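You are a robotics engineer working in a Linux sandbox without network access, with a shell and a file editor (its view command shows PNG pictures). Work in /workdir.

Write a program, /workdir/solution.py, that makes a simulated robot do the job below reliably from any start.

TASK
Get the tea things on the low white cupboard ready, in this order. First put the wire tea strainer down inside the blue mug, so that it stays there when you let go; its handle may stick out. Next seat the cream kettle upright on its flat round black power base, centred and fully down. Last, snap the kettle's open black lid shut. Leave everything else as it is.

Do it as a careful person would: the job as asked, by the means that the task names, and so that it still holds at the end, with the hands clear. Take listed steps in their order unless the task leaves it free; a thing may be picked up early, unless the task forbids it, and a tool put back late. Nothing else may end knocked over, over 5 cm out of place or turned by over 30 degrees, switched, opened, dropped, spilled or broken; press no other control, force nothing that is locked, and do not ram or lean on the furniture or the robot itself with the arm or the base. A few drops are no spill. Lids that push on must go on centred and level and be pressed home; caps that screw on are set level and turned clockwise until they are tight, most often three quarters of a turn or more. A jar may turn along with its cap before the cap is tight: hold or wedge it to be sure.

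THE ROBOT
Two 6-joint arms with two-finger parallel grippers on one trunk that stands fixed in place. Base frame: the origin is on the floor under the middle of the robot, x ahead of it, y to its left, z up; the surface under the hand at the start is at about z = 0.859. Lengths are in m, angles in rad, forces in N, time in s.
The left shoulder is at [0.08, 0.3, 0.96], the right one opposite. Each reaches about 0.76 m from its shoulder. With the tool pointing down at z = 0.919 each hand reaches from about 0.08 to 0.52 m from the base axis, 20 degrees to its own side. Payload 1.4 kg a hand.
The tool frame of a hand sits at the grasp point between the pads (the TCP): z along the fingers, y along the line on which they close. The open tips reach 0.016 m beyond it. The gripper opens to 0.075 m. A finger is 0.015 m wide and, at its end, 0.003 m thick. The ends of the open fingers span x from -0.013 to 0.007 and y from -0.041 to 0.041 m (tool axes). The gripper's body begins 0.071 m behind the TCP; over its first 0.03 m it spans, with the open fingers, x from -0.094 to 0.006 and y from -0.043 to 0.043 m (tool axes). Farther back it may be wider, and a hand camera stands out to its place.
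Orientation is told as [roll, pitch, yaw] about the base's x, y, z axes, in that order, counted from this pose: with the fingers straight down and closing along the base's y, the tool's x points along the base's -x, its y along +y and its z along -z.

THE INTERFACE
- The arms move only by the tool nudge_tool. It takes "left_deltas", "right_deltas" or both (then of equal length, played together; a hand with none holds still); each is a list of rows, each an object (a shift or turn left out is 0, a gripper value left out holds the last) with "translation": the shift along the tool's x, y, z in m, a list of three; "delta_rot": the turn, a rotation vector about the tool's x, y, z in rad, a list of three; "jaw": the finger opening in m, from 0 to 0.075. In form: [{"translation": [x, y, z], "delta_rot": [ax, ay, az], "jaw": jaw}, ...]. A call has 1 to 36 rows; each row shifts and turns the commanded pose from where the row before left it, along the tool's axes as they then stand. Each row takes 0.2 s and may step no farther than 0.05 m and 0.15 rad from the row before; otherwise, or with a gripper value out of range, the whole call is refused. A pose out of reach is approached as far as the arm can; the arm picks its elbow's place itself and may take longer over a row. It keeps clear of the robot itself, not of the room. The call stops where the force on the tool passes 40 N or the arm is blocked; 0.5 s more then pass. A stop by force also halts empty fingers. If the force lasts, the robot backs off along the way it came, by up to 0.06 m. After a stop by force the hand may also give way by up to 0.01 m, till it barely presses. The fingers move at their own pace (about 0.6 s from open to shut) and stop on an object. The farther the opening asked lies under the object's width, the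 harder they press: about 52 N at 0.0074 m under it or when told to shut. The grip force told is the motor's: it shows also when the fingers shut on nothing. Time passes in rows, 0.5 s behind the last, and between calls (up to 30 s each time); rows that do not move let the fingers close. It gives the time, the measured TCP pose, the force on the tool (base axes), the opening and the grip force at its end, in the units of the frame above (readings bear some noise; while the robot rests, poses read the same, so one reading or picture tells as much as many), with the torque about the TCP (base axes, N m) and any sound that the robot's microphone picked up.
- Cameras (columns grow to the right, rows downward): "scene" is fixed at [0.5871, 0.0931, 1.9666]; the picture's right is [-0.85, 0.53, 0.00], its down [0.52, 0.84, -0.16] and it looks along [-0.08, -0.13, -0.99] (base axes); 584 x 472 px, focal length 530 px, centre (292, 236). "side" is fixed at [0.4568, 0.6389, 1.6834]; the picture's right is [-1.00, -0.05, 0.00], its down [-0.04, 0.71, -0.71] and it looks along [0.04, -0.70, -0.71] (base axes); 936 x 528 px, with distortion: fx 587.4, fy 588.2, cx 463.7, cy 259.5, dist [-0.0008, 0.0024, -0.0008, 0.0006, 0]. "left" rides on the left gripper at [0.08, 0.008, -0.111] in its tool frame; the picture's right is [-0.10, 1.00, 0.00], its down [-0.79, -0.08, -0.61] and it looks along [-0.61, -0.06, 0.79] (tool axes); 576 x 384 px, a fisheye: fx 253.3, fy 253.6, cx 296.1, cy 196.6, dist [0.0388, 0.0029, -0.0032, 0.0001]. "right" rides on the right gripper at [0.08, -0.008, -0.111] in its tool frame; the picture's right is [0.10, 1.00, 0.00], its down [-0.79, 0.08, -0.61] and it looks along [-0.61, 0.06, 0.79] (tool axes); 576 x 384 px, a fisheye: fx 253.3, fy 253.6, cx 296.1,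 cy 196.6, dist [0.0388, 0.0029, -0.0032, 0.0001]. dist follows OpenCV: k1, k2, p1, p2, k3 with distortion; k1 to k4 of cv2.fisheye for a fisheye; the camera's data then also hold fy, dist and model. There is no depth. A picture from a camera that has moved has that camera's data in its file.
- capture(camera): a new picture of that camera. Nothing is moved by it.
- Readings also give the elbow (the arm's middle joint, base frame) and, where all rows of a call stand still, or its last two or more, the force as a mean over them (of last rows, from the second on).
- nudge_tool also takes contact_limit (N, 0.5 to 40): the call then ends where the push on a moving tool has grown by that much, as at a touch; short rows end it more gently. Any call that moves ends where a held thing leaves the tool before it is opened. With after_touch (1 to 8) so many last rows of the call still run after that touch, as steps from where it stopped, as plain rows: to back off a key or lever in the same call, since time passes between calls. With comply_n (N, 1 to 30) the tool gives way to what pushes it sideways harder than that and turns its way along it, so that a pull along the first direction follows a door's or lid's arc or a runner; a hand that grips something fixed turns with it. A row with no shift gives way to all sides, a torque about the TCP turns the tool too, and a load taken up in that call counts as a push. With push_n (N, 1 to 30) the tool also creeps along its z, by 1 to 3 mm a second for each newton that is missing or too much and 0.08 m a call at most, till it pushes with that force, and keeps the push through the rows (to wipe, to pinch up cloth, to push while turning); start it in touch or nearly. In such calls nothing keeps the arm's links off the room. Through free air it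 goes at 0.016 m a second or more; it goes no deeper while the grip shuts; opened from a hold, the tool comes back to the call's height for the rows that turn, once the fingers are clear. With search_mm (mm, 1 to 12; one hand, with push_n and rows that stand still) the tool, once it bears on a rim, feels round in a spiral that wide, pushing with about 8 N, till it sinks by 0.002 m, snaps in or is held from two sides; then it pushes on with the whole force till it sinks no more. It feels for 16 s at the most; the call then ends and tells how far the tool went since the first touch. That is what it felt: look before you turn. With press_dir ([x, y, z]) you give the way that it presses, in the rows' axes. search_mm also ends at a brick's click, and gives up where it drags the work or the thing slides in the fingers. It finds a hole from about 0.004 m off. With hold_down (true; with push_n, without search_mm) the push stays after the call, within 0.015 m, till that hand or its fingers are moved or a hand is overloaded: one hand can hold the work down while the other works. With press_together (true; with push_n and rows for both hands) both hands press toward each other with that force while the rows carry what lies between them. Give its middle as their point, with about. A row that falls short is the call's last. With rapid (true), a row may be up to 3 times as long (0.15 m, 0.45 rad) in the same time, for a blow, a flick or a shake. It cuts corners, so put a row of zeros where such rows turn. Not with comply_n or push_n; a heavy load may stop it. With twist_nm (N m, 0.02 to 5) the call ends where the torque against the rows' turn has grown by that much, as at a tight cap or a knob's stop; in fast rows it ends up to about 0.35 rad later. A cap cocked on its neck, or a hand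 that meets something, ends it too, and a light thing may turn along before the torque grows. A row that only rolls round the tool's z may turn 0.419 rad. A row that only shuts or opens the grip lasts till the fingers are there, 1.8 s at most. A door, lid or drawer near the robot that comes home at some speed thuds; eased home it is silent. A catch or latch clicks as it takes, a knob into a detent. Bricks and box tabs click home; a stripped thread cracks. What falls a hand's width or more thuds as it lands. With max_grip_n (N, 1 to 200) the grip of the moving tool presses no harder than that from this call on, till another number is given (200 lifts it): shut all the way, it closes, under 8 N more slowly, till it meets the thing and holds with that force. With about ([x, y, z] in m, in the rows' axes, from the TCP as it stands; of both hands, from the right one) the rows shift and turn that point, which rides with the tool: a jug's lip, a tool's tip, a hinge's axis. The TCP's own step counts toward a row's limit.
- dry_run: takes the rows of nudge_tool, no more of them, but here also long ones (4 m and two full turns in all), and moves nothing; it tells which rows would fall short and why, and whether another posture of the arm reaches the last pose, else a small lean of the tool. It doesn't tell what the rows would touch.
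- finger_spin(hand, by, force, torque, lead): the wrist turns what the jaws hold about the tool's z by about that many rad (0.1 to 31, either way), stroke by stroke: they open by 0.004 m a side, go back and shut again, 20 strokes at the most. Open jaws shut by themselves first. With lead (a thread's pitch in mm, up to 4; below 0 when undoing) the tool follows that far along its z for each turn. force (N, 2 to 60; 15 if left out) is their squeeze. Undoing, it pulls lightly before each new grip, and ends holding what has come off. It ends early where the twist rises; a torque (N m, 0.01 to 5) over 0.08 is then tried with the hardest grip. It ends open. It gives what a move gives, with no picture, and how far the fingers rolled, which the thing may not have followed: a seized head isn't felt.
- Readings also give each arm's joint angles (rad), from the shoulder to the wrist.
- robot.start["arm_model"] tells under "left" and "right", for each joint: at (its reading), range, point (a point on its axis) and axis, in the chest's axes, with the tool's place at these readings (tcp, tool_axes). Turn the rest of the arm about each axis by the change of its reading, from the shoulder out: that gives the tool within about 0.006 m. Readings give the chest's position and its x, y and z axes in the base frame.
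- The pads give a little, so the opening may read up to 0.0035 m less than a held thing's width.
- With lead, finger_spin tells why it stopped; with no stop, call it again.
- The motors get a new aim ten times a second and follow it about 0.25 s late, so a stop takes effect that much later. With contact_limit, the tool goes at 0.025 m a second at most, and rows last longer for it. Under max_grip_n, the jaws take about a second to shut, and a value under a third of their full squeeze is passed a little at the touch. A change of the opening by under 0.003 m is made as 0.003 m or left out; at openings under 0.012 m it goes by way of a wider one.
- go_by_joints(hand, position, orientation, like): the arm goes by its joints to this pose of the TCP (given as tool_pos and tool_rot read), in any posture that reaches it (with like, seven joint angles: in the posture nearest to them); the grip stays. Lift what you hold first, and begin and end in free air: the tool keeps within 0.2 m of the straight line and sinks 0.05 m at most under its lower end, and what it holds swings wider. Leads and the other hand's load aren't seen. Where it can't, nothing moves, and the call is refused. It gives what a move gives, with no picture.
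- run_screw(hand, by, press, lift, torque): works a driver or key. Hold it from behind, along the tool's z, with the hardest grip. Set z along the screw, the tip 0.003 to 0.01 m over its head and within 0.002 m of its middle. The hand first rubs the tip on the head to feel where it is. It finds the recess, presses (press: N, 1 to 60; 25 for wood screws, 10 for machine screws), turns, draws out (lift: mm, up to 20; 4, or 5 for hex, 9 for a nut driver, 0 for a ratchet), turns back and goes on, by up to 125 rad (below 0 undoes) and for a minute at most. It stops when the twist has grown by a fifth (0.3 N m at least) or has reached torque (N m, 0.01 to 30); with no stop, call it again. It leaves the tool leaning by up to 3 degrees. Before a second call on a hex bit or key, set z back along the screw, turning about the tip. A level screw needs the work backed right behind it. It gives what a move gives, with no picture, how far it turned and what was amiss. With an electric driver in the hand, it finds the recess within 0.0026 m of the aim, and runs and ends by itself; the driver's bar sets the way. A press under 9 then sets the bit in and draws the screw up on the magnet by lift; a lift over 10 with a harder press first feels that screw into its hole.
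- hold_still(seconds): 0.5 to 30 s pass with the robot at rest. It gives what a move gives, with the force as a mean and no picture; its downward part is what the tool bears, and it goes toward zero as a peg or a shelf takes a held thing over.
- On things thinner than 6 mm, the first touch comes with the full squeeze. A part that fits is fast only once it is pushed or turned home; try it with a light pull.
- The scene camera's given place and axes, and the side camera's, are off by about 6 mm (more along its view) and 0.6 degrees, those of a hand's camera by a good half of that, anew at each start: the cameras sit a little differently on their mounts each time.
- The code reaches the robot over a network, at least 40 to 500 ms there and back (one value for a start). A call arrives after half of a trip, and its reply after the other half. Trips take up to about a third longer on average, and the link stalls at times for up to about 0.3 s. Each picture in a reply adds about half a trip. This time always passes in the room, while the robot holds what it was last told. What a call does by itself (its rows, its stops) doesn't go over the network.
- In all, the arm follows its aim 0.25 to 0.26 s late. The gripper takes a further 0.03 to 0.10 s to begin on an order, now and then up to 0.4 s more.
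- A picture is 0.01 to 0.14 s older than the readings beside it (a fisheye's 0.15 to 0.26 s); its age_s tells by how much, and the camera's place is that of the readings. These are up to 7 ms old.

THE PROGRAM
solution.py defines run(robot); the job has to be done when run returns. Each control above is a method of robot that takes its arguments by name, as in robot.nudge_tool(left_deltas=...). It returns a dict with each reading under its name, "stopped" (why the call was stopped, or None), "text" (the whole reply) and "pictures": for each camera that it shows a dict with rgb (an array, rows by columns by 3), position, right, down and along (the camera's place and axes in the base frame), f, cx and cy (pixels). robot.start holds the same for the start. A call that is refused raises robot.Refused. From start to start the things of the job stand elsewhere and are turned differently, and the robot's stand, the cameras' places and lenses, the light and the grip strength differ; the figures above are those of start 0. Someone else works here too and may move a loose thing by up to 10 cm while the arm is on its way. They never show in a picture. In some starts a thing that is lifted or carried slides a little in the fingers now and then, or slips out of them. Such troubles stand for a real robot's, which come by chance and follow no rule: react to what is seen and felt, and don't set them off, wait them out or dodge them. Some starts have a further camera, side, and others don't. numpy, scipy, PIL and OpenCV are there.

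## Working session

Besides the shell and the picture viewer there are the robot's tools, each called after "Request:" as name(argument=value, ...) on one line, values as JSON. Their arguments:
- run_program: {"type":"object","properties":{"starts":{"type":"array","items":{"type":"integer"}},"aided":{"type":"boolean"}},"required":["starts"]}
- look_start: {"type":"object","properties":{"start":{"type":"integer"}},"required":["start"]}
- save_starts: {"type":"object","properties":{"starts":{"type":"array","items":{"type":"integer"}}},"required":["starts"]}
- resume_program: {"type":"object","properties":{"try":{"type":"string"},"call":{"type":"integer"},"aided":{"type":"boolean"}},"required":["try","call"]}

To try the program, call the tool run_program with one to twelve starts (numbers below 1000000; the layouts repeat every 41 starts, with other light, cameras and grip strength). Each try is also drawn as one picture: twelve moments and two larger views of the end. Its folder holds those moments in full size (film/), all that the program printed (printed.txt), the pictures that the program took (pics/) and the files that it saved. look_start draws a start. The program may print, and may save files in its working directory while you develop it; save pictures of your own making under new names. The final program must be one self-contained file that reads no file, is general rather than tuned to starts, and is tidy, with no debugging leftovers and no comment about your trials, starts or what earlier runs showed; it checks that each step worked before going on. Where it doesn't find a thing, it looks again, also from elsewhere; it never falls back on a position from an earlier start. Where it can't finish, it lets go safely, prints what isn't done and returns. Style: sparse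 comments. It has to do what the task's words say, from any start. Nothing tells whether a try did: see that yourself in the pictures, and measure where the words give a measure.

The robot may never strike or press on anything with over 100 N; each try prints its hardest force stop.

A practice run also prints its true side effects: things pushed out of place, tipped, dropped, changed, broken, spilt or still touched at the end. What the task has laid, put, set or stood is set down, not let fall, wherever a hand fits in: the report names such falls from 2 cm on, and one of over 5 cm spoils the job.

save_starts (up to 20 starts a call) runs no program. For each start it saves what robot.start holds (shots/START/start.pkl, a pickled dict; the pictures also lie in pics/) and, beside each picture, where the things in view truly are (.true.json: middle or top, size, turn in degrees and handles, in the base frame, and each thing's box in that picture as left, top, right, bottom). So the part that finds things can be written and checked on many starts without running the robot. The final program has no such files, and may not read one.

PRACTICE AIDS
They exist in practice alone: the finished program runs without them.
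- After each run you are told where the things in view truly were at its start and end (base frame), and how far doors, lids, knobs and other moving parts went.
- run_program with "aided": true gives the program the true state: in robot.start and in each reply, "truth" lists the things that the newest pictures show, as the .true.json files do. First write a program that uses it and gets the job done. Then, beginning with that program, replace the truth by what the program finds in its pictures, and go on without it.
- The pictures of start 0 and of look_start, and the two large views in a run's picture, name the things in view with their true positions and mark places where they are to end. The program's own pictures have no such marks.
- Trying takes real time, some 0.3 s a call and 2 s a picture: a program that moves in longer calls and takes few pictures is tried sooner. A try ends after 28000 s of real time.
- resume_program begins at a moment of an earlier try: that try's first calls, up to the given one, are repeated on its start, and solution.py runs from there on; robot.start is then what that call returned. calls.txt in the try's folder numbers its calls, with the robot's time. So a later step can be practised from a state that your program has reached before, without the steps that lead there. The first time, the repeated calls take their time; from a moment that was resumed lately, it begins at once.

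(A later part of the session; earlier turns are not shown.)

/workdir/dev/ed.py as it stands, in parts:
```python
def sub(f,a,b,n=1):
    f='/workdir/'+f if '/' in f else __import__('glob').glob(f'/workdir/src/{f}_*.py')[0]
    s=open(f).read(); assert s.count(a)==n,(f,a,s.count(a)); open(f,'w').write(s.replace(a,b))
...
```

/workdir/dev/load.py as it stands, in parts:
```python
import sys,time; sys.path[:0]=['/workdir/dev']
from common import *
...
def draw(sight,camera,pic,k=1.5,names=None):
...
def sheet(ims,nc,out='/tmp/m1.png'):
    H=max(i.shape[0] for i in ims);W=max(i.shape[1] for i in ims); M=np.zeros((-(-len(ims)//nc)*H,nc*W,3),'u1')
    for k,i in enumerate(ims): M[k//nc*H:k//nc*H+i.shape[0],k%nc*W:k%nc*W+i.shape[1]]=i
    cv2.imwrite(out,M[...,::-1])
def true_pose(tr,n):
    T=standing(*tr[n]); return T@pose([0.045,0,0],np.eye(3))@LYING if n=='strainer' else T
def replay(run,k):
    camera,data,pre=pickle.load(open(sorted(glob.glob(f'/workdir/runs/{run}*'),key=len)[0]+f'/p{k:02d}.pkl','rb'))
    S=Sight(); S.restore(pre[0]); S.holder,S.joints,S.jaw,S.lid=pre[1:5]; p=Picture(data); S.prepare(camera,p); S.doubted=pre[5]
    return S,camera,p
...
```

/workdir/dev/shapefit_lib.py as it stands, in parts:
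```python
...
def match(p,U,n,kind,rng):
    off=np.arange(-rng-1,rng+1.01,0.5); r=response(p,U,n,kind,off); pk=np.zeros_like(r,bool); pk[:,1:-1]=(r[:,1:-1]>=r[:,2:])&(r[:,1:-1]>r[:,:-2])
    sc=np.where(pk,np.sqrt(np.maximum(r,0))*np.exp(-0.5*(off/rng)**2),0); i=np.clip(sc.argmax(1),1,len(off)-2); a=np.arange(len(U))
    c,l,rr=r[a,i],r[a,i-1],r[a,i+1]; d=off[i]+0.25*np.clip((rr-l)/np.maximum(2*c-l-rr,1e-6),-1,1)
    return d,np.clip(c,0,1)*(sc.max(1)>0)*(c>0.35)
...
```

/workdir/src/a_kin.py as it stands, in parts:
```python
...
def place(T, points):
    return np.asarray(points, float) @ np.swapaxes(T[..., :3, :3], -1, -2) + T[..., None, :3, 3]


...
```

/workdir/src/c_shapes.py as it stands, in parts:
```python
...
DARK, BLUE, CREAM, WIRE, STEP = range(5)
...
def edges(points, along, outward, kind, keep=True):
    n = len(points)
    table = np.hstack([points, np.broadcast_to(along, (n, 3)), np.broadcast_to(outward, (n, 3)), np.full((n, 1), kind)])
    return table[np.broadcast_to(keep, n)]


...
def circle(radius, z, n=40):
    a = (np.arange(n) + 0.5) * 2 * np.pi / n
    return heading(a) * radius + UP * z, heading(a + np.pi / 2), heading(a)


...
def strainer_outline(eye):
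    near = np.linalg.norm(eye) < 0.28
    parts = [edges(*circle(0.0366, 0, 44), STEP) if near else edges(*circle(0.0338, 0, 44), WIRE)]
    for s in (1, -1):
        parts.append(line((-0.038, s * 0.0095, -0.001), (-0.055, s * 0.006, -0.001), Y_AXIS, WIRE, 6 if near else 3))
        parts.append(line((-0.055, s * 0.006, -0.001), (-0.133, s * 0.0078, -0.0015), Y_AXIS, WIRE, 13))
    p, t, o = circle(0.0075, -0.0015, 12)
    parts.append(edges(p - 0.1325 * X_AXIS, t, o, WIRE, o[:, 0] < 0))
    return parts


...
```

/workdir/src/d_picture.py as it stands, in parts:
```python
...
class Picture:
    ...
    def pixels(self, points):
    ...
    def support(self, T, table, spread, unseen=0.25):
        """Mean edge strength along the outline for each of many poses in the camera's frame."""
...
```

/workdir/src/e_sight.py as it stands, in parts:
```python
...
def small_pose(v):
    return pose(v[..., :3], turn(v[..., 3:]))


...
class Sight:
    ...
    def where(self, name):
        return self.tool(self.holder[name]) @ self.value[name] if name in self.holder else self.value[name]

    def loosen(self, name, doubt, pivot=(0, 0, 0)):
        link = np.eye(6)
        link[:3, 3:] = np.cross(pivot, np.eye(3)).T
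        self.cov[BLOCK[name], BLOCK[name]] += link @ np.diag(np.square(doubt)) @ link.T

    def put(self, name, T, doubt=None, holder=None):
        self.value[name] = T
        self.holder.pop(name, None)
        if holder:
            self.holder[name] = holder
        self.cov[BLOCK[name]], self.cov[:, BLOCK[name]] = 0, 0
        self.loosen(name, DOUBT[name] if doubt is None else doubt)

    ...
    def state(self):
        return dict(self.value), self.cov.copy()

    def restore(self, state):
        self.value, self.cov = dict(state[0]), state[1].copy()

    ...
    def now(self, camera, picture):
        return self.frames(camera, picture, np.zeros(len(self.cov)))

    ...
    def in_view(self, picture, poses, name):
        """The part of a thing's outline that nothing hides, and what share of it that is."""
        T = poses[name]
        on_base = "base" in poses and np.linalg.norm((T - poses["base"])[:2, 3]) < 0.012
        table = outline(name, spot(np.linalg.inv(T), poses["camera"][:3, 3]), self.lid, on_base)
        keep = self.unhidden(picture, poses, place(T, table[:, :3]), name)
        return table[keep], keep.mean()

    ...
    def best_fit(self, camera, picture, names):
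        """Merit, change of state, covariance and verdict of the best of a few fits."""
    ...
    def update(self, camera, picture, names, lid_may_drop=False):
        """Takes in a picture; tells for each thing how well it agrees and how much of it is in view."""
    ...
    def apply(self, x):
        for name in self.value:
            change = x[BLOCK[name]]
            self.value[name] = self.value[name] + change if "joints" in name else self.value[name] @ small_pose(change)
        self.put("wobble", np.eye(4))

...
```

View /tmp/m2.png

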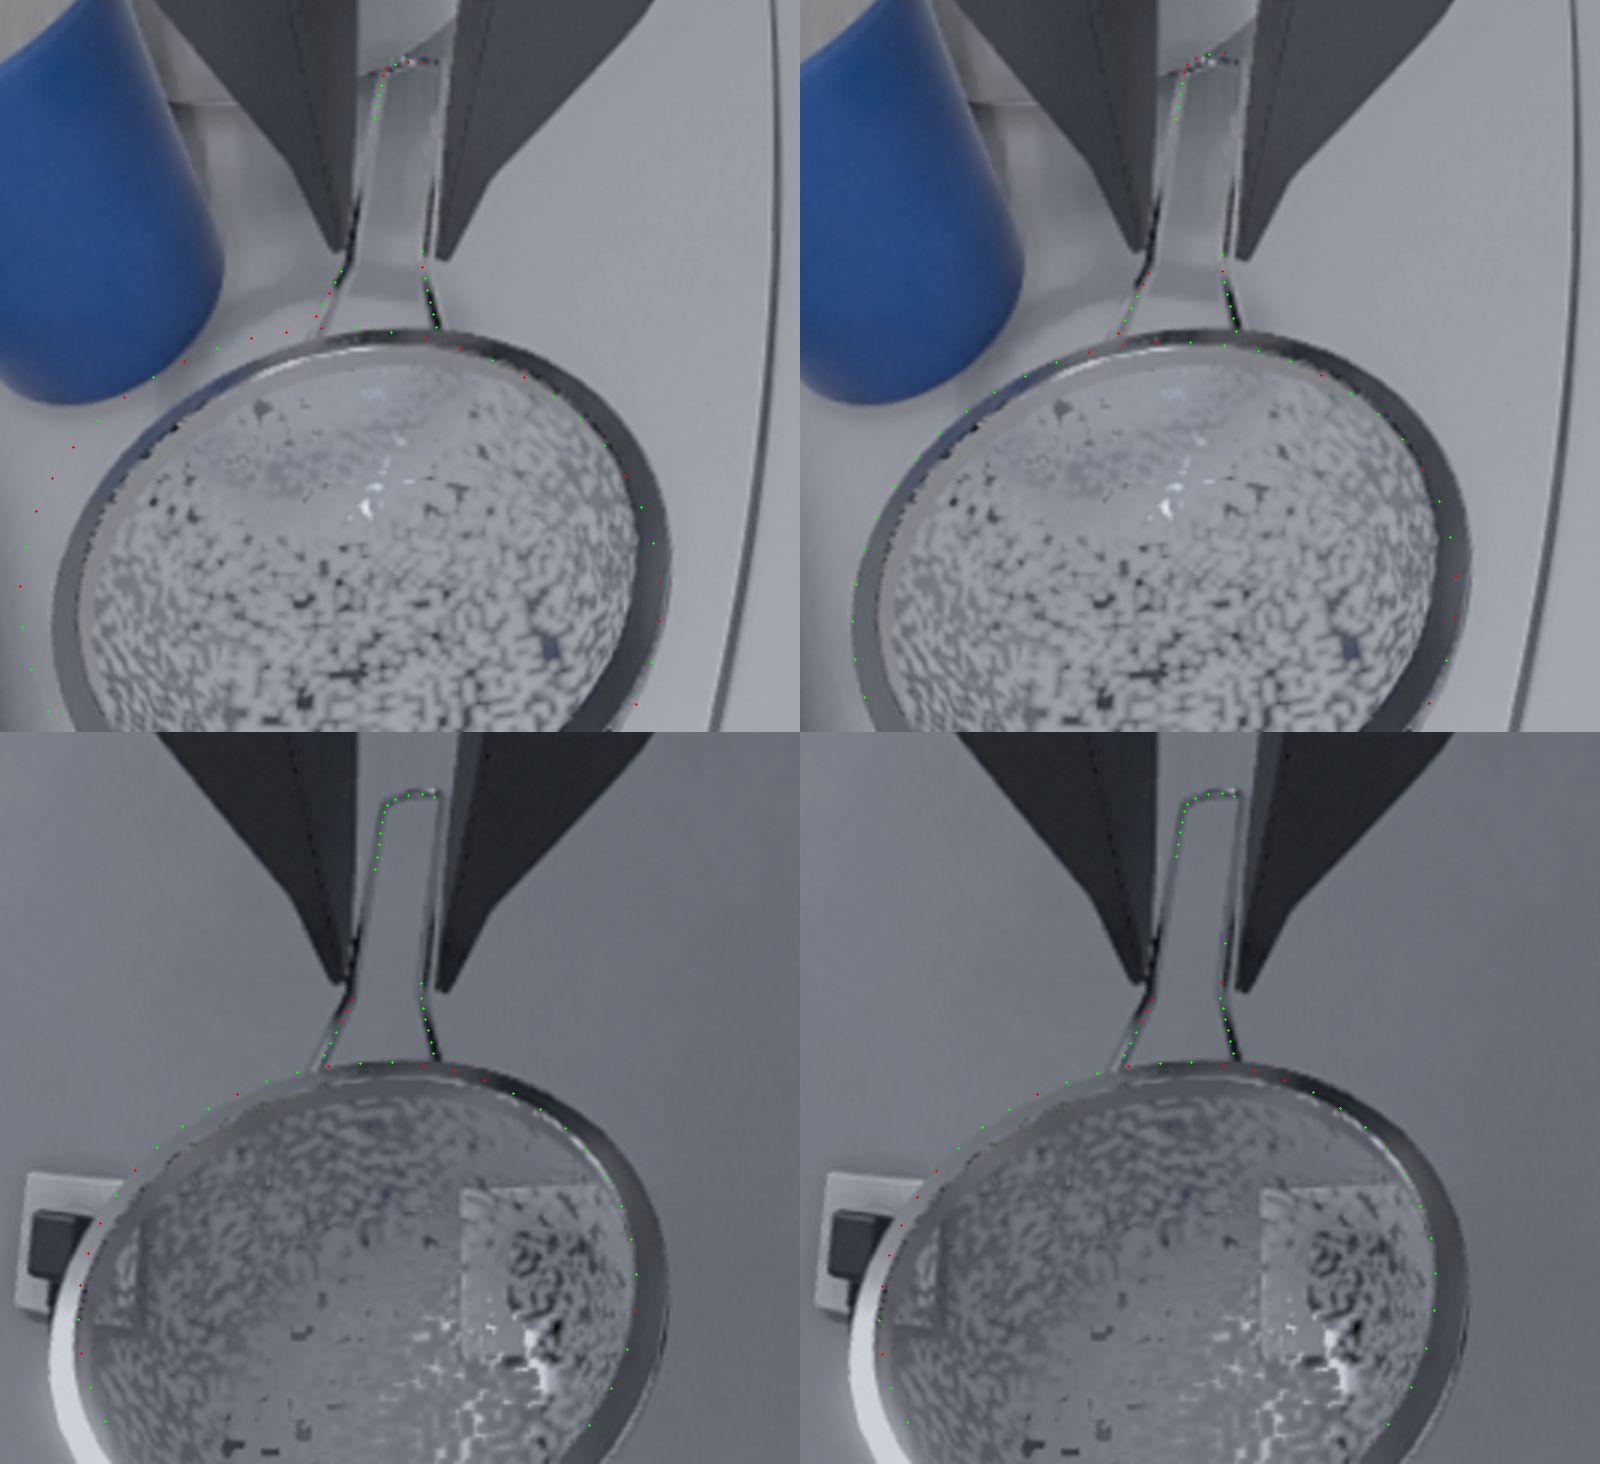

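```bash
cd /workdir; cat > /tmp/t2.py <<'E'
import sys; sys.path.insert(0,'/workdir/dev')
from load import *
ims=[]
for k in (7,9,22,24):
    S,c,p=replay('067_start256',k)
    base=S.state(); res=[]
    for tr in range(6):
        S.restore(base)
        S.loosen('strainer',[0.004,0.003,0.004,0.2,0.1,0.06],np.linalg.inv(S.value['strainer'])[:3,3])
        v=S.update(c,p,['strainer'])
        H=S.value['strainer']
        res.append((v['strainer'][0],S.state()))
        print(k,np.round(v['strainer'],2),(H[:3,3]*1e3).round(1),'roll %.2f pitch %.2f yaw %.2f'%(np.arcsin(H[1,2]),np.arcsin(H[2,0]),np.arcsin(H[1,0])),'tcp in S',(np.linalg.inv(H)[:3,3]*1e3).round(1))
    S.restore(max(res,key=lambda r:r[0])[1])
    post=draw(S,c,p,3,['strainer'])
    ims+=[post[420:,450:1250]]
sheet(ims,2)
E
python /tmp/t2.py
```

```text
7 [0.92 0.61] [ 61.8  -0.5 -15.9] roll 0.37 pitch -0.37 yaw 0.00 tcp in S [-63.3   2.1   7.2]
7 [0.96 0.58] [ 63.3  -1.2 -21.6] roll 0.36 pitch -0.40 yaw -0.00 tcp in S [-66.7   0.7   5. ]
7 [0.92 0.61] [ 61.8  -0.5 -16. ] roll 0.38 pitch -0.37 yaw 0.00 tcp in S [-63.4   2.1   7.1]
7 [0.92 0.61] [ 61.8  -0.5 -16. ] roll 0.38 pitch -0.37 yaw 0.00 tcp in S [-63.4   2.1   7.1]
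7 [0.96 0.58] [ 63.3  -1.2 -21.6] roll 0.36 pitch -0.40 yaw -0.00 tcp in S [-66.7   0.7   5. ]
7 [0.96 0.58] [ 63.3  -1.2 -21.6] roll 0.36 pitch -0.40 yaw -0.00 tcp in S [-66.7   0.7   5. ]
9 [0.91 0.67] [ 61.1   0.9 -16. ] roll 0.33 pitch -0.35 yaw 0.00 tcp in S [-62.9   2.9   5.6]
9 [1.   0.57] [ 62.5  -0.3 -23.3] roll 0.40 pitch -0.39 yaw -0.01 tcp in S [-66.7   1.2   1.9]
9 [0.91 0.67] [ 61.1   0.9 -16. ] roll 0.33 pitch -0.35 yaw 0.00 tcp in S [-62.9   2.9   5.6]
9 [0.91 0.67] [ 61.1   0.9 -16. ] roll 0.33 pitch -0.35 yaw 0.00 tcp in S [-62.9   2.9   5.6]
9 [0.91 0.67] [ 61.1   0.9 -16. ] roll 0.33 pitch -0.35 yaw 0.00 tcp in S [-62.9   2.9   5.6]
9 [0.91 0.67] [ 61.1   0.9 -16. ] roll 0.33 pitch -0.35 yaw 0.00 tcp in S [-62.9   2.9   5.6]
22 [0.92 0.62] [ 64.1  -0.  -19.7] roll 0.25 pitch -0.40 yaw -0.01 tcp in S [-66.7   2.1   6.6]
22 [0.9  0.62] [ 64.   -0.1 -19.7] roll 0.24 pitch -0.41 yaw -0.01 tcp in S [-66.5   2.1   6.9]
22 [0.92 0.62] [ 64.1  -0.  -19.7] roll 0.25 pitch -0.40 yaw -0.01 tcp in S [-66.7   2.1   6.6]
22 [0.92 0.62] [ 64.1  -0.  -19.7] roll 0.25 pitch -0.40 yaw -0.01 tcp in S [-66.7   2.1   6.6]
22 [0.91 0.62] [ 64.1  -0.  -19.7] roll 0.25 pitch -0.40 yaw -0.01 tcp in S [-66.7   2.1   6.6]
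22 [0.92 0.62] [ 64.1  -0.  -19.7] roll 0.25 pitch -0.40 yaw -0.01 tcp in S [-66.7   2.1   6.6]
24 [0.87 0.66] [60.7  0.6 -9.6] roll 0.17 pitch -0.36 yaw -0.00 tcp in S [-60.2   2.8  12.1]
24 [0.88 0.66] [60.6  0.6 -9.6] roll 0.18 pitch -0.36 yaw -0.00 tcp in S [-60.1   2.9  12.1]
24 [0.88 0.66] [60.6  0.6 -9.8] roll 0.16 pitch -0.36 yaw -0.00 tcp in S [-60.1   2.7  12. ]
24 [0.87 0.66] [60.7  0.6 -9.6] roll 0.17 pitch -0.36 yaw -0.00 tcp in S [-60.2   2.8  12.1]
24 [0.88 0.66] [60.7  0.5 -9.5] roll 0.17 pitch -0.36 yaw -0.00 tcp in S [-60.1   2.8  12.1]
24 [0.88 0.66] [60.6  0.6 -9.8] roll 0.16 pitch -0.36 yaw -0.00 tcp in S [-60.1   2.7  12. ]
```

View /tmp/m1.png

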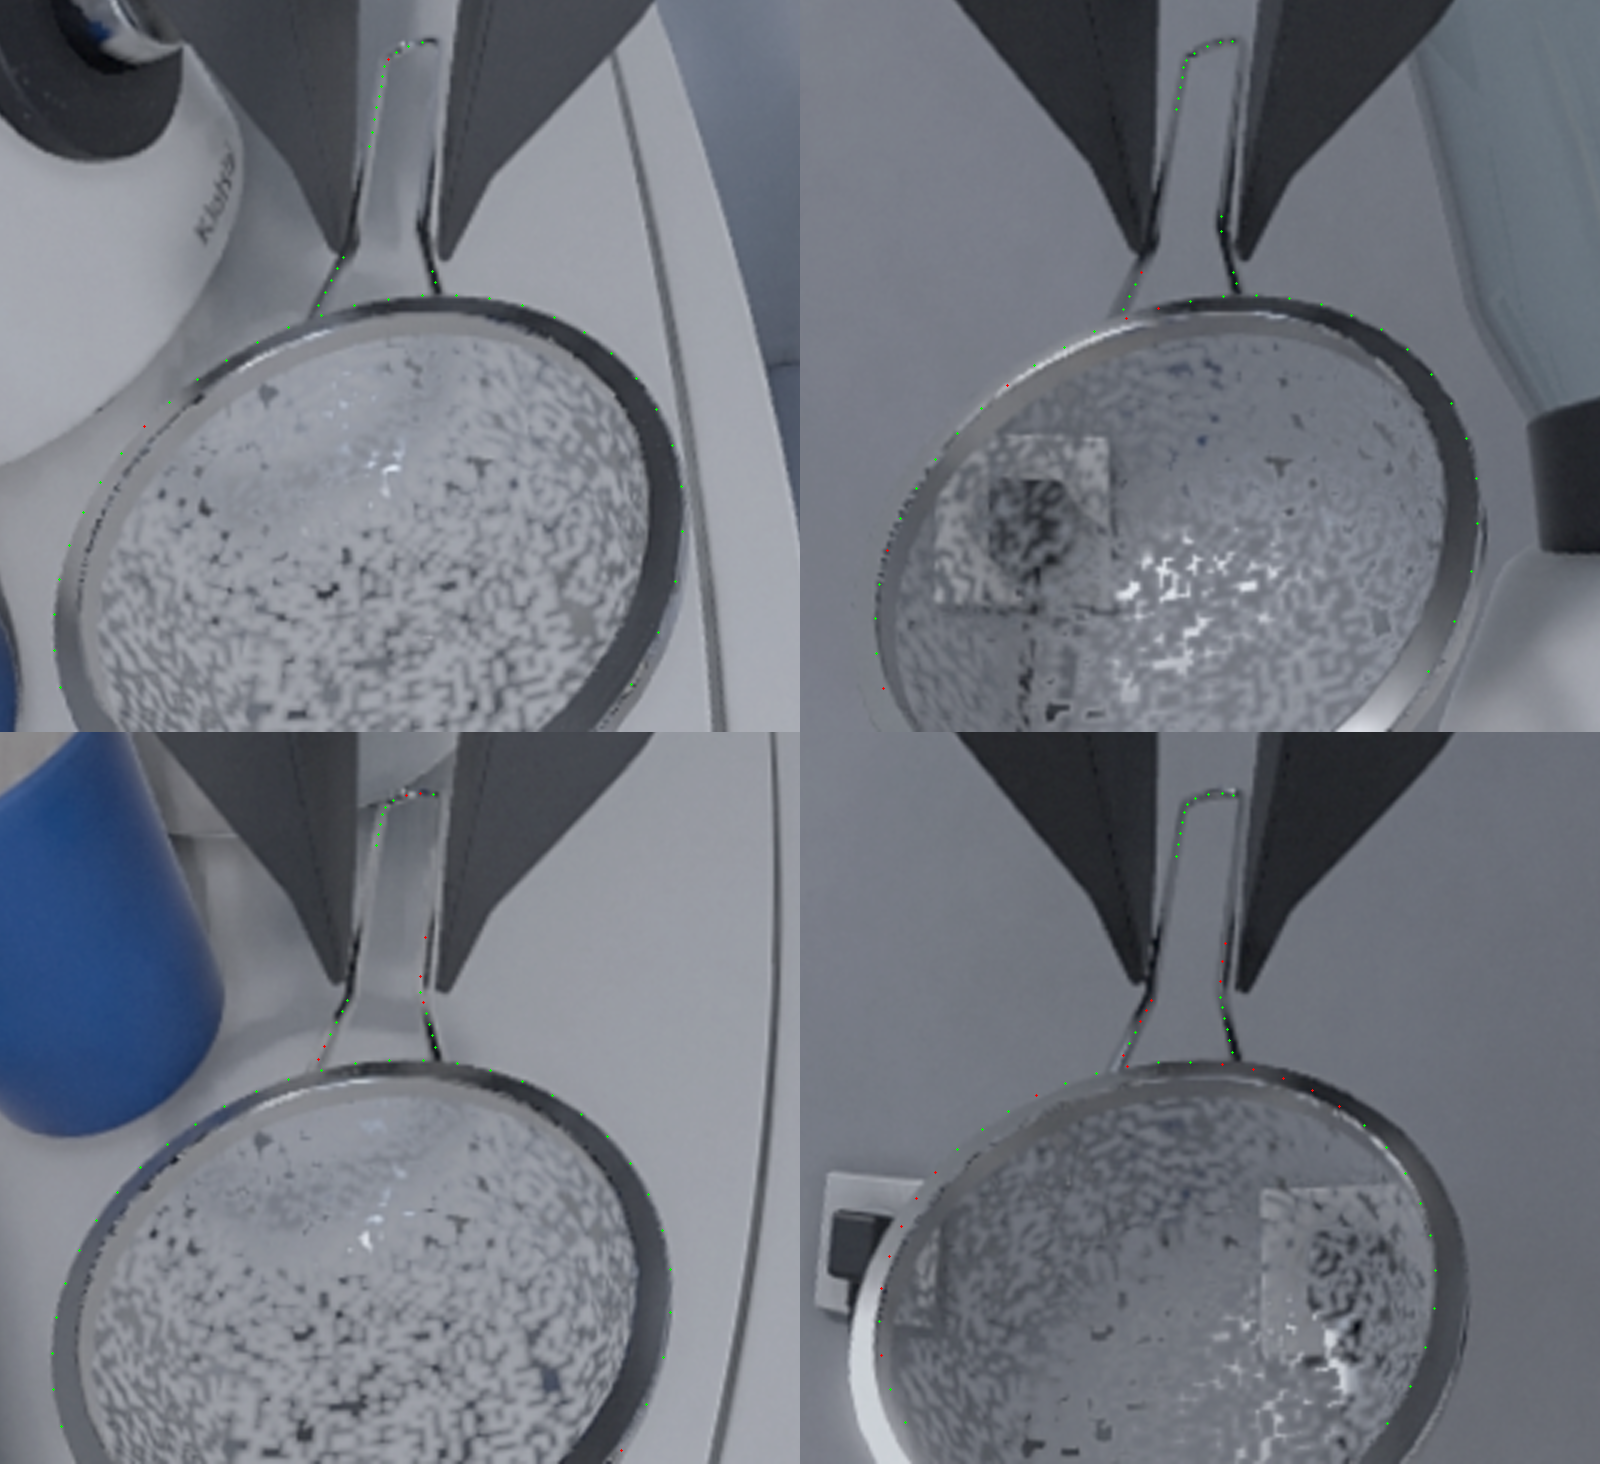

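```bash
cd /workdir; cat > /tmp/t3.py <<'E'
import glob,re,os
out=[]
for d in sorted(glob.glob('runs/*')):
    f=d+'/printed.txt'
    if not os.path.exists(f) or not os.path.exists(d+'/p05.pkl'): continue
    if int(os.path.basename(d)[:3])<30: continue
    cur=None
    for l in open(f):
        if l.startswith('   pinch'): cur=[l.strip(),[]]; out.append((d,cur))
        m=re.match(r'(\d+) t\d+ ([rl]) (pick_strainer|dip_strainer) .*j([\d.]+) in(\[.*?\])',l)
        if m and cur: cur[1].append((int(m[1]),m[4],m[5]))
        if 'Trying again' in l and cur: cur.append(l.strip()[14:44]); 
import pickle
out=[(d,c) for d,c in out if c[1]]
pickle.dump(out,open('/tmp/picks.pkl','wb'))
print(len(out))
for d,c in out:
    v=re.findall(r'-?\d+\.\d*',c[0].split('[')[-1])
    if abs(float(v[2]))>0.01 or any('go into' in x for x in c[2:]): print(d[5:],c[0][6:],[(k,j,i.replace('  ',' ')) for k,j,i in c[1]],c[2:3])
E
python /tmp/t3.py
```

```text
165
031_start10 right [ 0.07  1.75 -0.34  3.14] [(7, '16.4', '[ 65 -1 -16]'), (8, '16.4', '[ 64 -2 -15]'), (9, '16.4', '[ 64 -2 -15]')] []
031_start11 right [ 0.07  1.75 -0.17  3.14] [(18, '17.0', '[ 63  1 -16]'), (19, '17.0', '[ 63  1 -16]'), (20, '17.0', '[ 63  2 -16]')] []
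031_start16 right [ 0.07  1.6  -0.17  3.14] [(13, '17.0', '[ 68 -1 -11]'), (14, '17.0', '[68 -1 -9]')] ["the strainer isn't in the fing"]
032_start17 right [ 0.07  1.45 -0.17  0.  ] [(6, '2.2', '[-70 -2  5]')] []
035_start25 right [ 0.07  1.3  -0.17  3.14] [(7, '16.9', '[70 0 11]'), (8, '16.9', '[70 0 11]'), (9, '16.9', '[69 1 10]')] []
040_start24 right [0.07 1.75 0.17 3.14] [(7, '17.0', '[ 65  1 -21]'), (8, '17.0', '[ 65  0 -23]'), (9, '17.0', '[ 65  0 -24]')] ['the base has moved.']
040_start38 right [0.07 1.45 0.34 3.14] [(7, '16.5', '[71 0 8]'), (8, '16.5', '[70 0 5]'), (9, '16.5', '[70 0 6]')] []
043_start36 right [0.09 1.9  0.   3.14] [(12, '17.1', '[ 78  0 -43]'), (13, '17.1', '[ 80 -1 -46]'), (14, '17.1', '[ 81  0 -46]')] ["the strainer didn't go into th"]
046_start118 right [0.08 1.9  0.17 3.14] [(12, '16.7', '[ 70  0 -32]'), (13, '16.7', '[ 70  0 -33]'), (14, '16.7', '[ 70  0 -34]')] []
046_start35 right [0.07 1.6  0.34 3.14] [(21, '16.5', '[70 1 -7]')] ['the right hand was stopped: st']
047_start205 right [0.08 1.6  0.34 3.14] [(7, '16.6', '[79 0 -7]'), (8, '16.6', '[81 1 -6]'), (9, '16.6', '[82 1 -6]')] []
047_start207 right [ 0.07  1.9  -0.34  3.14] [(13, '16.8', '[ 61  0 -27]'), (14, '16.8', '[ 61  0 -29]'), (15, '16.8', '[ 61  0 -29]')] []
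047_start215 right [ 0.07  1.75 -0.34  3.14] [(7, '16.2', '[ 61  0 -17]'), (8, '16.2', '[ 62 -2 -13]')] ['the right hand was stopped: st']
049_start6 right [0.07 1.45 0.17 3.14] [(12, '16.8', '[72 0 1]'), (13, '17.0', '[70 1 5]'), (14, '17.0', '[70 2 5]')] ['staged drop.']
050_start215 right [0.06 2.65 0.17 3.14] [(9, '16.8', '[ 12  5 -29]')] []
050_start215 right [0.07 1.75 0.34 3.14] [(19, '16.2', '[ 61  0 -15]')] ["the strainer isn't in the fing"]
051_start215 right [0.07 2.35 0.17 3.14] [(66, '0.0', '[ 30 -7 -46]')] []
052_start215 right [ 0.07  2.35 -0.17  3.14] [(44, '16.8', '[ 33  1 -44]')] ['no free way for the right hand']
052_start215 right [0.07 1.75 0.34 3.14] [(50, '16.5', '[ 65  1 -15]'), (51, '16.5', '[ 64  1 -15]'), (52, '16.5', '[ 64  1 -16]')] []
054_start10 right [ 0.07  1.75 -0.34  3.14] [(7, '16.8', '[ 61  0 -15]'), (8, '16.8', '[ 60  0 -13]'), (9, '16.8', '[ 60 -1 -14]')] ['staged drop.']
054_start10 right [ 0.08  1.45 -0.17  3.14] [(17, '16.8', '[80 -1 0]'), (18, '16.8', '[81 -2 16]'), (19, '16.8', '[81 -2 17]')] []
054_start13 right [ 0.07  1.6  -0.17  3.14] [(33, '16.8', '[ 69  1 -11]'), (34, '16.8', '[ 68  1 -12]'), (35, '17.2', '[ 69  1 -12]')] []
054_start14 right [0.07 2.35 0.17 3.14] [(35, '16.5', '[ 39  7 -43]')] []
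054_start17 right [ 0.07  1.45 -0.34  3.14] [(12, '16.6', '[68 -1 4]')] ['the right hand was stopped: st']
054_start18 right [0.07 1.75 0.17 3.14] [(12, '16.7', '[ 66 -1 -17]'), (13, '16.7', '[ 63 -1 -19]'), (14, '16.7', '[ 62 -1 -19]')] ['staged drop.']
055_start13 right [ 0.07  1.75 -0.34  3.14] [(26, '16.4', '[ 65  1 -19]'), (27, '16.4', '[ 65  1 -18]')] ['the right hand was stopped: st']
055_start13 right [-0.05  1.75 -0.17  3.14] [(34, '16.4', '[-51  7 10]')] []
055_start13 right [ 0.07  1.   -0.17  3.14] [(41, '17.2', '[66 0 35]'), (42, '17.2', '[65 1 32]'), (43, '17.2', '[64 1 36]')] []
055_start17 right [-0.05  2.05 -0.17  3.14] [(42, '1.9', '[-36 10 30]')] []
061_start13 right [ 0.07  1.75 -0.34  3.14] [(25, '16.4', '[ 64 -1 -14]')] ['the right hand was stopped: st']
061_start13 right [ 0.07  1.45 -0.17  3.14] [(39, '16.8', '[71 1 0]'), (40, '16.8', '[71 1 5]'), (41, '16.4', '[73 0 11]')] []
061_start19 right [0.07 2.05 0.17 3.14] [(12, '17.3', '[ 50  2 -35]')] []
061_start21 right [ 0.07  2.35 -0.17  3.14] [(43, '16.8', '[ 30  1 -63]')] []
062_start19 right [ 0.07  1.75 -0.17  3.14] [(22, '16.8', '[ 64  0 -20]'), (23, '16.8', '[ 64  0 -21]'), (24, '16.8', '[ 64  0 -21]')] []
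064_start24 right [0.07 1.75 0.17 3.14] [(7, '17.0', '[ 65  1 -22]'), (8, '17.0', '[ 66  1 -24]'), (9, '17.0', '[ 66  0 -25]')] ['the base has moved.']
064_start40 right [0.08 1.75 0.   3.14] [(7, '17.1', '[ 76 -1 -25]'), (8, '17.1', '[ 78 -1 -28]'), (9, '17.1', '[ 77 -2 -28]'), (12, '17.1', '[ 77 -1 -29]'), (13, '17.1', '[ 77 -2 -30]')] ["the strainer didn't go into th"]
067_start256 right [ 0.07  1.75 -0.34  3.14] [(7, '16.7', '[ 62  0 -16]'), (8, '16.7', '[ 59  0 -15]'), (9, '16.7', '[ 60  0 -14]')] ["the strainer didn't go into th"]
067_start256 right [ 0.07  1.75 -0.17  3.14] [(22, '16.7', '[ 61  0 -10]'), (23, '16.7', '[ 61  0 -10]'), (24, '16.7', '[ 60  0 -10]')] ["the strainer didn't go into th"]
067_start259 right [0.07 1.6  0.17 3.14] [(20, '16.9', '[65 1 -4]'), (21, '16.9', '[66 1 -6]'), (22, '16.9', '[66 0 -8]')] []
067_start270 right [0.07 1.75 0.17 3.14] [(7, '17.0', '[ 64  0 -16]'), (8, '17.0', '[ 67  1 -18]'), (9, '17.0', '[ 68  2 -20]')] ['the base has moved.']
067_start286 right [ 0.07  1.   -0.17  3.14] [(44, '16.9', '[66 1 36]'), (45, '16.9', '[67 0 35]'), (46, '16.9', '[68 0 35]')] []
```

```bash
cd /workdir; cat > /tmp/t4.py <<'E'
import sys; sys.path.insert(0,'/workdir/dev')
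from load import *
picks=pickle.load(open('/tmp/picks.pkl','rb'))
rows=[];prof=[]
import time
for d,c in picks[::6]:
    if len(c[1])<3: continue
    k=c[1][1][0]
    try: S,cam,p=replay(d[5:],k)
    except Exception as e: print(e); continue
    t=time.time()
    v=S.update(cam,p,['strainer'])
    if v['strainer'][0]<0.9: continue
    T=np.linalg.inv(S.now(cam,p)['camera'])@S.where('strainer')
    A,R=np.meshgrid(np.linspace(0.9,2*np.pi-0.9,700),np.linspace(0.026,0.042,81))
    P=np.stack([R*np.cos(A),R*np.sin(A),0*R],-1).reshape(-1,3)
    uv=p.pixels(place(T,P)).reshape(R.shape+(2,)).astype('f4')
    im=cv2.remap((255*(p.data['rgb']/255.)**0.7).astype('u1'),uv,None,cv2.INTER_CUBIC)
    g=np.abs(np.gradient(cv2.remap(p.light,uv,None,cv2.INTER_LINEAR),axis=0))
    prof.append([g[:,a:a+140].mean(1) for a in range(0,700,140)])
    im[53,::10]=(255,0,0); rows.append(im)
    print(d,k,round(time.time()-t,1),end='; ')
sheet(rows,2)
prof=np.mean(prof,0)
print()
for r,x in zip(np.linspace(26,42,81)[::2],prof.T[::2]): print('%.1f'%r,(x*1000).round().astype(int))
E
python /tmp/t4.py
```

```text
runs/040_start24 8 0.7; runs/040_start5 20 0.6; runs/049_start2 13 0.7; runs/053_start0 8 0.6; runs/053_start8 21 0.7; runs/054_start19 8 0.6; runs/055_start19 8 0.6; runs/061_start19 20 0.6; runs/062_start21 13 0.6; runs/062_start9 91 0.6; 
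26.0 [29 13 19 17 29]
26.4 [27 12 18 16 26]
26.8 [26 12 16 17 26]
27.2 [25 13 16 16 23]
27.6 [27 13 16 17 27]
28.0 [25 15 17 18 25]
28.4 [24 15 17 17 26]
28.8 [24 13 16 15 25]
29.2 [22 14 14 15 25]
29.6 [22 13 10 14 22]
30.0 [20 12  8 12 28]
30.4 [23 14  6 11 24]
30.8 [25 14  7 10 25]
31.2 [26 14  7  8 25]
31.6 [26 14 10  9 21]
32.0 [28 18 15 13 21]
32.4 [39 32 26 19 25]
32.8 [54 41 42 22 38]
33.2 [40 36 59 24 76]
33.6 [40 51 67 26 67]
34.0 [26 40 53 22 33]
34.4 [15 19 31 13 16]
34.8 [13 12 15  8 14]
35.2 [12 11 18  9 16]
35.6 [15 14 37 16 23]
36.0 [23 34 68 28 37]
36.4 [53 61 82 42 78]
36.8 [67 70 70 44 88]
37.2 [38 50 44 31 48]
37.6 [19 25 24 15 22]
38.0 [14 12 14  7 11]
38.4 [17  9 12  6 11]
38.8 [17  8 12  5 13]
39.2 [14  8 12  4 11]
39.6 [13  7 12  4 12]
40.0 [16  5 11  4 11]
40.4 [16  4 10  4 12]
40.8 [15  4 10  4 11]
41.2 [17  4 10  3  9]
41.6 [18  4 11  3  9]
42.0 [15  4 11  3 11]
```

View /tmp/m1.png

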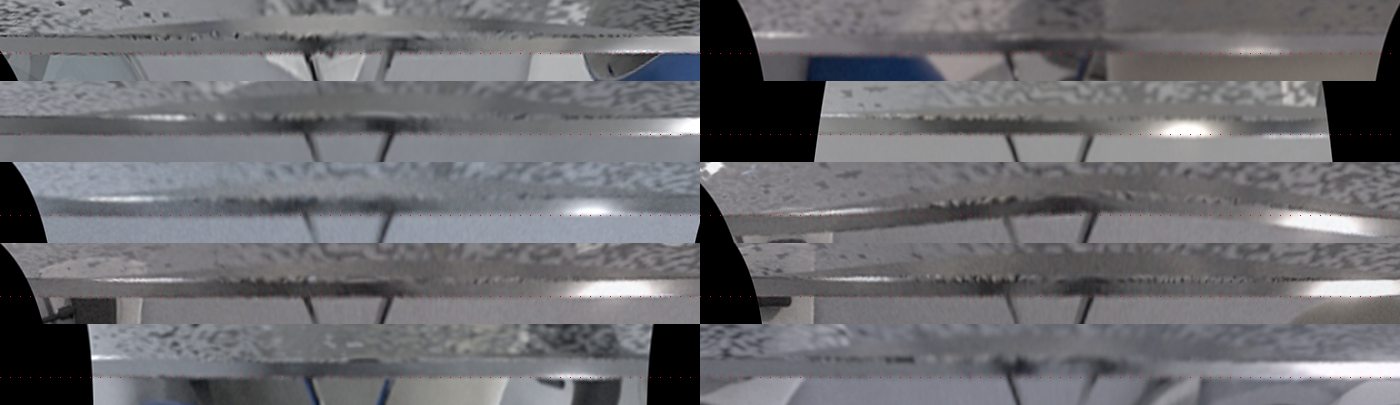

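```bash
cd /workdir; cat > /tmp/gold.py <<'E'
import os; os.environ['OMP_NUM_THREADS']='1'; os.environ['OPENBLAS_NUM_THREADS']='1'
import sys,re; sys.path.insert(0,'/workdir/dev')
import load as L
from load import *
cv2.setNumThreads(1)
_so=L.strainer_outline
def so(eye):
    parts=_so(eye)
    if np.linalg.norm(eye)<0.17: parts.append(edges(*circle(0.0333,0,44),STEP))
    return parts
L.strainer_outline=so
picks=pickle.load(open('/tmp/picks.pkl','rb'))
part=int(sys.argv[1]); out={}
for i,(d,c) in enumerate(picks):
    if i%2!=part or 'part' in c[0]: continue
    v=[float(x) for x in re.findall(r'-?\d+\.\d*',c[0].split('[')[-1])]
    if v[3]<1 or v[0]<0 or float(c[1][0][1])<12 or len(c[1])<2: continue
    try: S0,cam,p=replay(d[5:],c[1][0][0])
    except Exception as e: continue
    H0=S0.value['strainer']; res=[]
    for k,j,_ in c[1][:3]:
        S,cam,p=replay(d[5:],k); pre=S.value['strainer'].copy()
        best=None; st=S.state()
        for start in (pre,H0,H0@small_pose(np.array([0,0,0,v[2],0,0])),H0@small_pose(np.array([0,0,0,-v[2],0,0]))):
            S.restore(st); S.put('strainer',start,[1e-4]*6,cam)
            S.loosen('strainer',[0.006,0.0012,0.003,0.12,0.14,0.03],np.linalg.inv(start)[:3,3])
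            m,x,cov,ver=S.best_fit(cam,p,['strainer'])
            S.apply(x); T=np.linalg.inv(S.now(cam,p)['camera'])@S.where('strainer')
            t=S.in_view(p,S.now(cam,p),'strainer')[0]
            if len(t)<8: continue
            q=ver['strainer'][0]+p.support(T[None],t,1)[0]
            if best is None or q>best[0]: best=(q,ver['strainer'],S.value['strainer'].copy(),T)
        res.append((k,pre,best))
    out[i]=(d,v,H0,res)
pickle.dump(out,open(f'/tmp/gold{part}.pkl','wb'))
E
(python /tmp/gold.py 0 & python /tmp/gold.py 1; wait) 2>&1 | tail -5
```

```text
(no output)
```

```bash
cd /workdir; cat > /tmp/t5.py <<'E'
import pickle,numpy as np
G={**pickle.load(open('/tmp/gold0.pkl','rb')),**pickle.load(open('/tmp/gold1.pkl','rb'))}
picks=pickle.load(open('/tmp/picks.pkl','rb'))
print(len(G))
errs=[]
for i in sorted(G):
    d,v,H0,res=G[i]; c=picks[i][1]
    on=[np.array([float(x) for x in t[2][1:-1].split()]) for t in c[1]]
    g=[r[2][2] if r[2] else np.eye(4) for r in res]
    e=g[-1][:3,3]*1e3-on[len(g)-1]; errs.append(e)
    if abs(v[2])>0.01 or np.abs(e).max()>3.5:
        print(i,d[5:],v[:3],'roll',[round(float(np.arcsin(H[1,2])),2) for H in g],'q',[round(r[2][0],2) for r in res if r[2]],'pos',[tuple((H[[0,2],3]*1e3).round().astype(int).tolist()) for H in g],'err',e.round())
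errs=np.array(errs); print(np.median(errs,0),np.percentile(np.abs(errs),[50,80,95],axis=0))
r=[np.arcsin(G[i][3][0][2][2][1,2]) for i in G if abs(G[i][1][2])<0.01]; print(np.percentile(r,[2,10,50,90,98]))
E
python /tmp/t5.py
```

```text
116
0 031_start10 [0.07, 1.75, -0.34] roll [0.37, 0.38, 0.39] q [np.float64(1.82), np.float64(1.8), np.float64(1.85)] pos [(64, -20), (65, -25), (64, -24)] err [ 0.  4. -9.]
2 031_start11 [0.07, 1.75, -0.17] roll [0.13, 0.12, 0.12] q [np.float64(1.79), np.float64(1.76), np.float64(1.84)] pos [(65, -22), (64, -24), (65, -24)] err [ 2. -2. -8.]
6 031_start16 [0.07, 1.6, -0.17] roll [0.22, 0.24] q [np.float64(1.87), np.float64(1.68)] pos [(67, -13), (68, -16)] err [-0.  1. -7.]
8 031_start19 [0.08, 1.75, 0.0] roll [0.02, 0.03, 0.03] q [np.float64(1.62), np.float64(1.93), np.float64(1.89)] pos [(75, -26), (77, -29), (77, -30)] err [ 2. -1. -7.]
11 031_start8 [0.08, 1.75, 0.0] roll [-0.04, -0.04, -0.05] q [np.float64(1.76), np.float64(1.86), np.float64(1.86)] pos [(76, -28), (77, -29), (77, -29)] err [ 2. -0. -5.]
14 033_start32 [0.09, 2.05, 0.0] roll [0.04, -0.01, 0.05] q [np.float64(0.85), np.float64(0.9), np.float64(0.98)] pos [(82, -23), (69, -31), (65, -26)] err [-18.   1.  -2.]
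17 035_start25 [0.07, 1.3, -0.17] roll [0.15, 0.16, 0.18] q [np.float64(1.96), np.float64(1.56), np.float64(1.7)] pos [(69, 12), (70, 11), (69, 11)] err [ 0. -0.  1.]
19 035_start27 [0.08, 1.75, 0.0] roll [0.02, 0.07, 0.04] q [np.float64(1.87), np.float64(1.6), np.float64(1.61)] pos [(84, 4), (79, 4), (80, 4)] err [-5.  1. 18.]
24 040_start24 [0.07, 1.75, 0.17] roll [-0.13, -0.12, -0.11] q [np.float64(1.87), np.float64(1.69), np.float64(1.77)] pos [(65, -22), (65, -21), (65, -23)] err [ 0. -0.  1.]
27 040_start38 [0.07, 1.45, 0.34] roll [-0.53, -0.4, -0.35] q [np.float64(1.66), np.float64(1.8), np.float64(1.74)] pos [(70, -1), (72, -6), (72, -6)] err [  2.  -0. -12.]
41 043_start37 [0.08, 1.6, 0.0] roll [-0.05, -0.04, -0.06] q [np.float64(1.76), np.float64(1.87), np.float64(1.84)] pos [(80, -12), (82, -16), (81, -17)] err [ 2. -1. -6.]
42 043_start39 [0.08, 1.75, 0.0] roll [-0.05, -0.04, -0.04] q [np.float64(1.73), np.float64(1.88), np.float64(1.91)] pos [(76, -25), (77, -27), (73, -25)] err [ 3. -0. -6.]
44 046_start118 [0.08, 1.9, 0.17] roll [-0.21, -0.21, -0.21] q [np.float64(1.84), np.float64(1.71), np.float64(1.85)] pos [(70, -35), (71, -37), (71, -38)] err [ 1. -0. -4.]
46 046_start35 [0.08, 1.75, 0.0] roll [0.02, 0.02, 0.02] q [np.float64(1.9), np.float64(1.58), np.float64(1.84)] pos [(75, -24), (75, -25), (82, -28)] err [ 11.  -3. -17.]
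49 046_start35 [0.08, 2.05, 0.0] roll [-0.13, -0.12, 0.02] q [np.float64(0.73), np.float64(0.96), np.float64(0.89)] pos [(72, -18), (50, -34), (55, -20)] err [-18.   4.   3.]
51 046_start59 [0.08, 1.75, 0.0] roll [0.08, 0.02, 0.02] q [np.float64(1.7), np.float64(1.62), np.float64(1.54)] pos [(67, -7), (67, -10), (67, -10)] err [-5. -1. -2.]
52 046_start76 [0.07, 1.75, 0.0] roll [-0.0, 0.01, 0.01] q [np.float64(1.82), np.float64(1.66), np.float64(1.85)] pos [(64, -21), (66, -24), (65, -26)] err [ 1. -1. -6.]
54 047_start205 [0.08, 1.6, 0.34] roll [-0.47, -0.36, -0.36] q [np.float64(1.58), np.float64(1.65), np.float64(1.77)] pos [(80, -14), (81, -17), (83, -17)] err [  1.  -2. -11.]
56 047_start207 [0.07, 1.9, -0.34] roll [0.34, 0.34, 0.35] q [np.float64(1.86), np.float64(1.83), np.float64(1.89)] pos [(62, -31), (62, -33), (62, -34)] err [ 1.  1. -5.]
60 047_start212 [0.08, 1.6, 0.0] roll [-0.03, 0.0, -0.01] q [np.float64(1.82), np.float64(1.85), np.float64(1.75)] pos [(78, -14), (78, -17), (80, -18)] err [ 2. -1. -6.]
63 047_start215 [0.07, 1.75, -0.34] roll [0.42, 0.44] q [np.float64(1.95), np.float64(1.81)] pos [(62, -21), (64, -22)] err [ 2.  2. -9.]
69 049_start6 [0.07, 1.45, 0.17] roll [-0.17, 0.03, -0.03] q [np.float64(1.67), np.float64(1.7), np.float64(1.75)] pos [(70, 0), (70, 5), (70, 5)] err [ 0. -0.  0.]
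83 052_start215 [0.07, 1.75, 0.34] roll [-0.33, -0.31, -0.31] q [np.float64(1.78), np.float64(1.64), np.float64(1.87)] pos [(66, -21), (65, -21), (64, -21)] err [ 0. -2. -5.]
91 054_start10 [0.07, 1.75, -0.34] roll [0.32, 0.32, 0.32] q [np.float64(1.87), np.float64(1.78), np.float64(1.8)] pos [(62, -20), (64, -22), (64, -23)] err [ 4.  0. -9.]
92 054_start10 [0.08, 1.45, -0.17] roll [0.27, 0.31, 0.15] q [np.float64(1.77), np.float64(1.75), np.float64(1.56)] pos [(81, -3), (82, 12), (81, 16)] err [ 0.  2. -1.]
97 054_start13 [0.07, 1.6, -0.17] roll [0.1, 0.13, 0.08] q [np.float64(1.98), np.float64(1.87), np.float64(1.88)] pos [(69, -11), (68, -12), (69, -12)] err [-0. -1.  0.]
106 054_start18 [0.07, 1.75, 0.17] roll [-0.21, -0.21, -0.21] q [np.float64(1.77), np.float64(1.85), np.float64(1.93)] pos [(64, -20), (63, -21), (62, -20)] err [ 0. -0. -1.]
108 054_start19 [0.08, 1.75, 0.0] roll [0.04, 0.06, 0.06] q [np.float64(1.7), np.float64(1.9), np.float64(1.89)] pos [(76, -27), (76, -28), (77, -30)] err [ 3. -1. -7.]
112 055_start13 [0.07, 1.75, -0.34] roll [0.41, 0.43] q [np.float64(1.81), np.float64(1.76)] pos [(64, -21), (63, -21)] err [-2.  1. -3.]
114 055_start13 [0.07, 1.0, -0.17] roll [0.19, 0.19, 0.19] q [np.float64(1.87), np.float64(1.62), np.float64(1.26)] pos [(66, 34), (65, 32), (66, 31)] err [ 2.  0. -5.]
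122 055_start19 [0.08, 1.9, 0.0] roll [-0.02, -0.03, -0.02] q [np.float64(1.62), np.float64(1.81), np.float64(1.91)] pos [(70, -38), (70, -39), (70, -41)] err [ 3. -2. -6.]
129 061_start13 [0.07, 1.45, -0.17] roll [0.22, 0.31, 0.37] q [np.float64(1.86), np.float64(1.83), np.float64(1.68)] pos [(71, -1), (71, 4), (71, 5)] err [-2.  1. -6.]
143 062_start19 [0.07, 1.75, -0.17] roll [0.13, 0.12, 0.12] q [np.float64(1.93), np.float64(1.76), np.float64(1.87)] pos [(64, -20), (63, -21), (63, -21)] err [-1.  1. -0.]
151 064_start24 [0.07, 1.75, 0.17] roll [-0.09, -0.1, -0.09] q [np.float64(1.88), np.float64(1.61), np.float64(1.74)] pos [(65, -21), (65, -22), (66, -23)] err [ 0. -0.  2.]
154 067_start256 [0.07, 1.75, -0.34] roll [0.36, 0.36, 0.36] q [np.float64(1.92), np.float64(1.75), np.float64(1.71)] pos [(63, -21), (63, -22), (62, -22)] err [ 2. -2. -8.]
155 067_start256 [0.07, 1.75, -0.17] roll [0.24, 0.27, 0.25] q [np.float64(1.86), np.float64(1.51), np.float64(1.78)] pos [(64, -19), (64, -20), (64, -19)] err [ 4.  0. -9.]
158 067_start259 [0.07, 1.6, 0.17] roll [-0.13, -0.12, -0.0] q [np.float64(1.71), np.float64(1.48), np.float64(1.68)] pos [(67, -11), (69, -13), (69, -13)] err [ 3.  0. -5.]
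160 067_start270 [0.07, 1.75, 0.17] roll [-0.19, -0.16, -0.16] q [np.float64(1.74), np.float64(1.66), np.float64(1.83)] pos [(66, -21), (66, -22), (67, -22)] err [-1.  0. -2.]
164 067_start286 [0.07, 1.0, -0.17] roll [0.18, 0.23, 0.23] q [np.float64(1.8), np.float64(1.54), np.float64(1.46)] pos [(67, 35), (68, 34), (68, 33)] err [ 0. -0. -2.]
[0.1574833  0.0532377  0.10373094] [[0.50591458 0.46973403 0.87467315]
 [1.6436825  0.99708983 4.59357213]
 [3.56180173 2.06008842 9.46947578]]
[-0.1034049  -0.06762528 -0.02790536  0.03930343  0.06771859]
```

```bash
cd /workdir; cat dev/ed.py; python - <<'E'
import sys; sys.path.insert(0,'dev')
from ed import *
sub('c',"""    near = np.linalg.norm(eye) < 0.28
    parts = [edges(*circle(0.0366, 0, 44), STEP) if near else edges(*circle(0.0338, 0, 44), WIRE)]
""","""    near = np.linalg.norm(eye) < 0.28
    parts = [edges(*circle(0.0366, 0, 44), STEP) if near else edges(*circle(0.0338, 0, 44), WIRE)]
""")
E
grep -n "strainer_outline" src/*.py
```

```text
def sub(f,a,b,n=1):
    f='/workdir/'+f if '/' in f else __import__('glob').glob(f'/workdir/src/{f}_*.py')[0]
    s=open(f).read(); assert s.count(a)==n,(f,a,s.count(a)); open(f,'w').write(s.replace(a,b))
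def swap(f,start,end,new):
    f='/workdir/'+f if '/' in f else __import__('glob').glob(f'/workdir/src/{f}_*.py')[0]
    s=open(f).read(); i=s.index(start); j=s.index(end,i+1) if end else len(s); open(f,'w').write(s[:i]+new+s[j:])
src/c_shapes.py:127:def strainer_outline(eye):
src/c_shapes.py:163:    shapes = {"mug": mug_outline, "base": base_outline, "blender": blender_outline, "strainer": strainer_outline}
src/e_sight.py:355:        handle = np.vstack(strainer_outline(UP)[1:])
```

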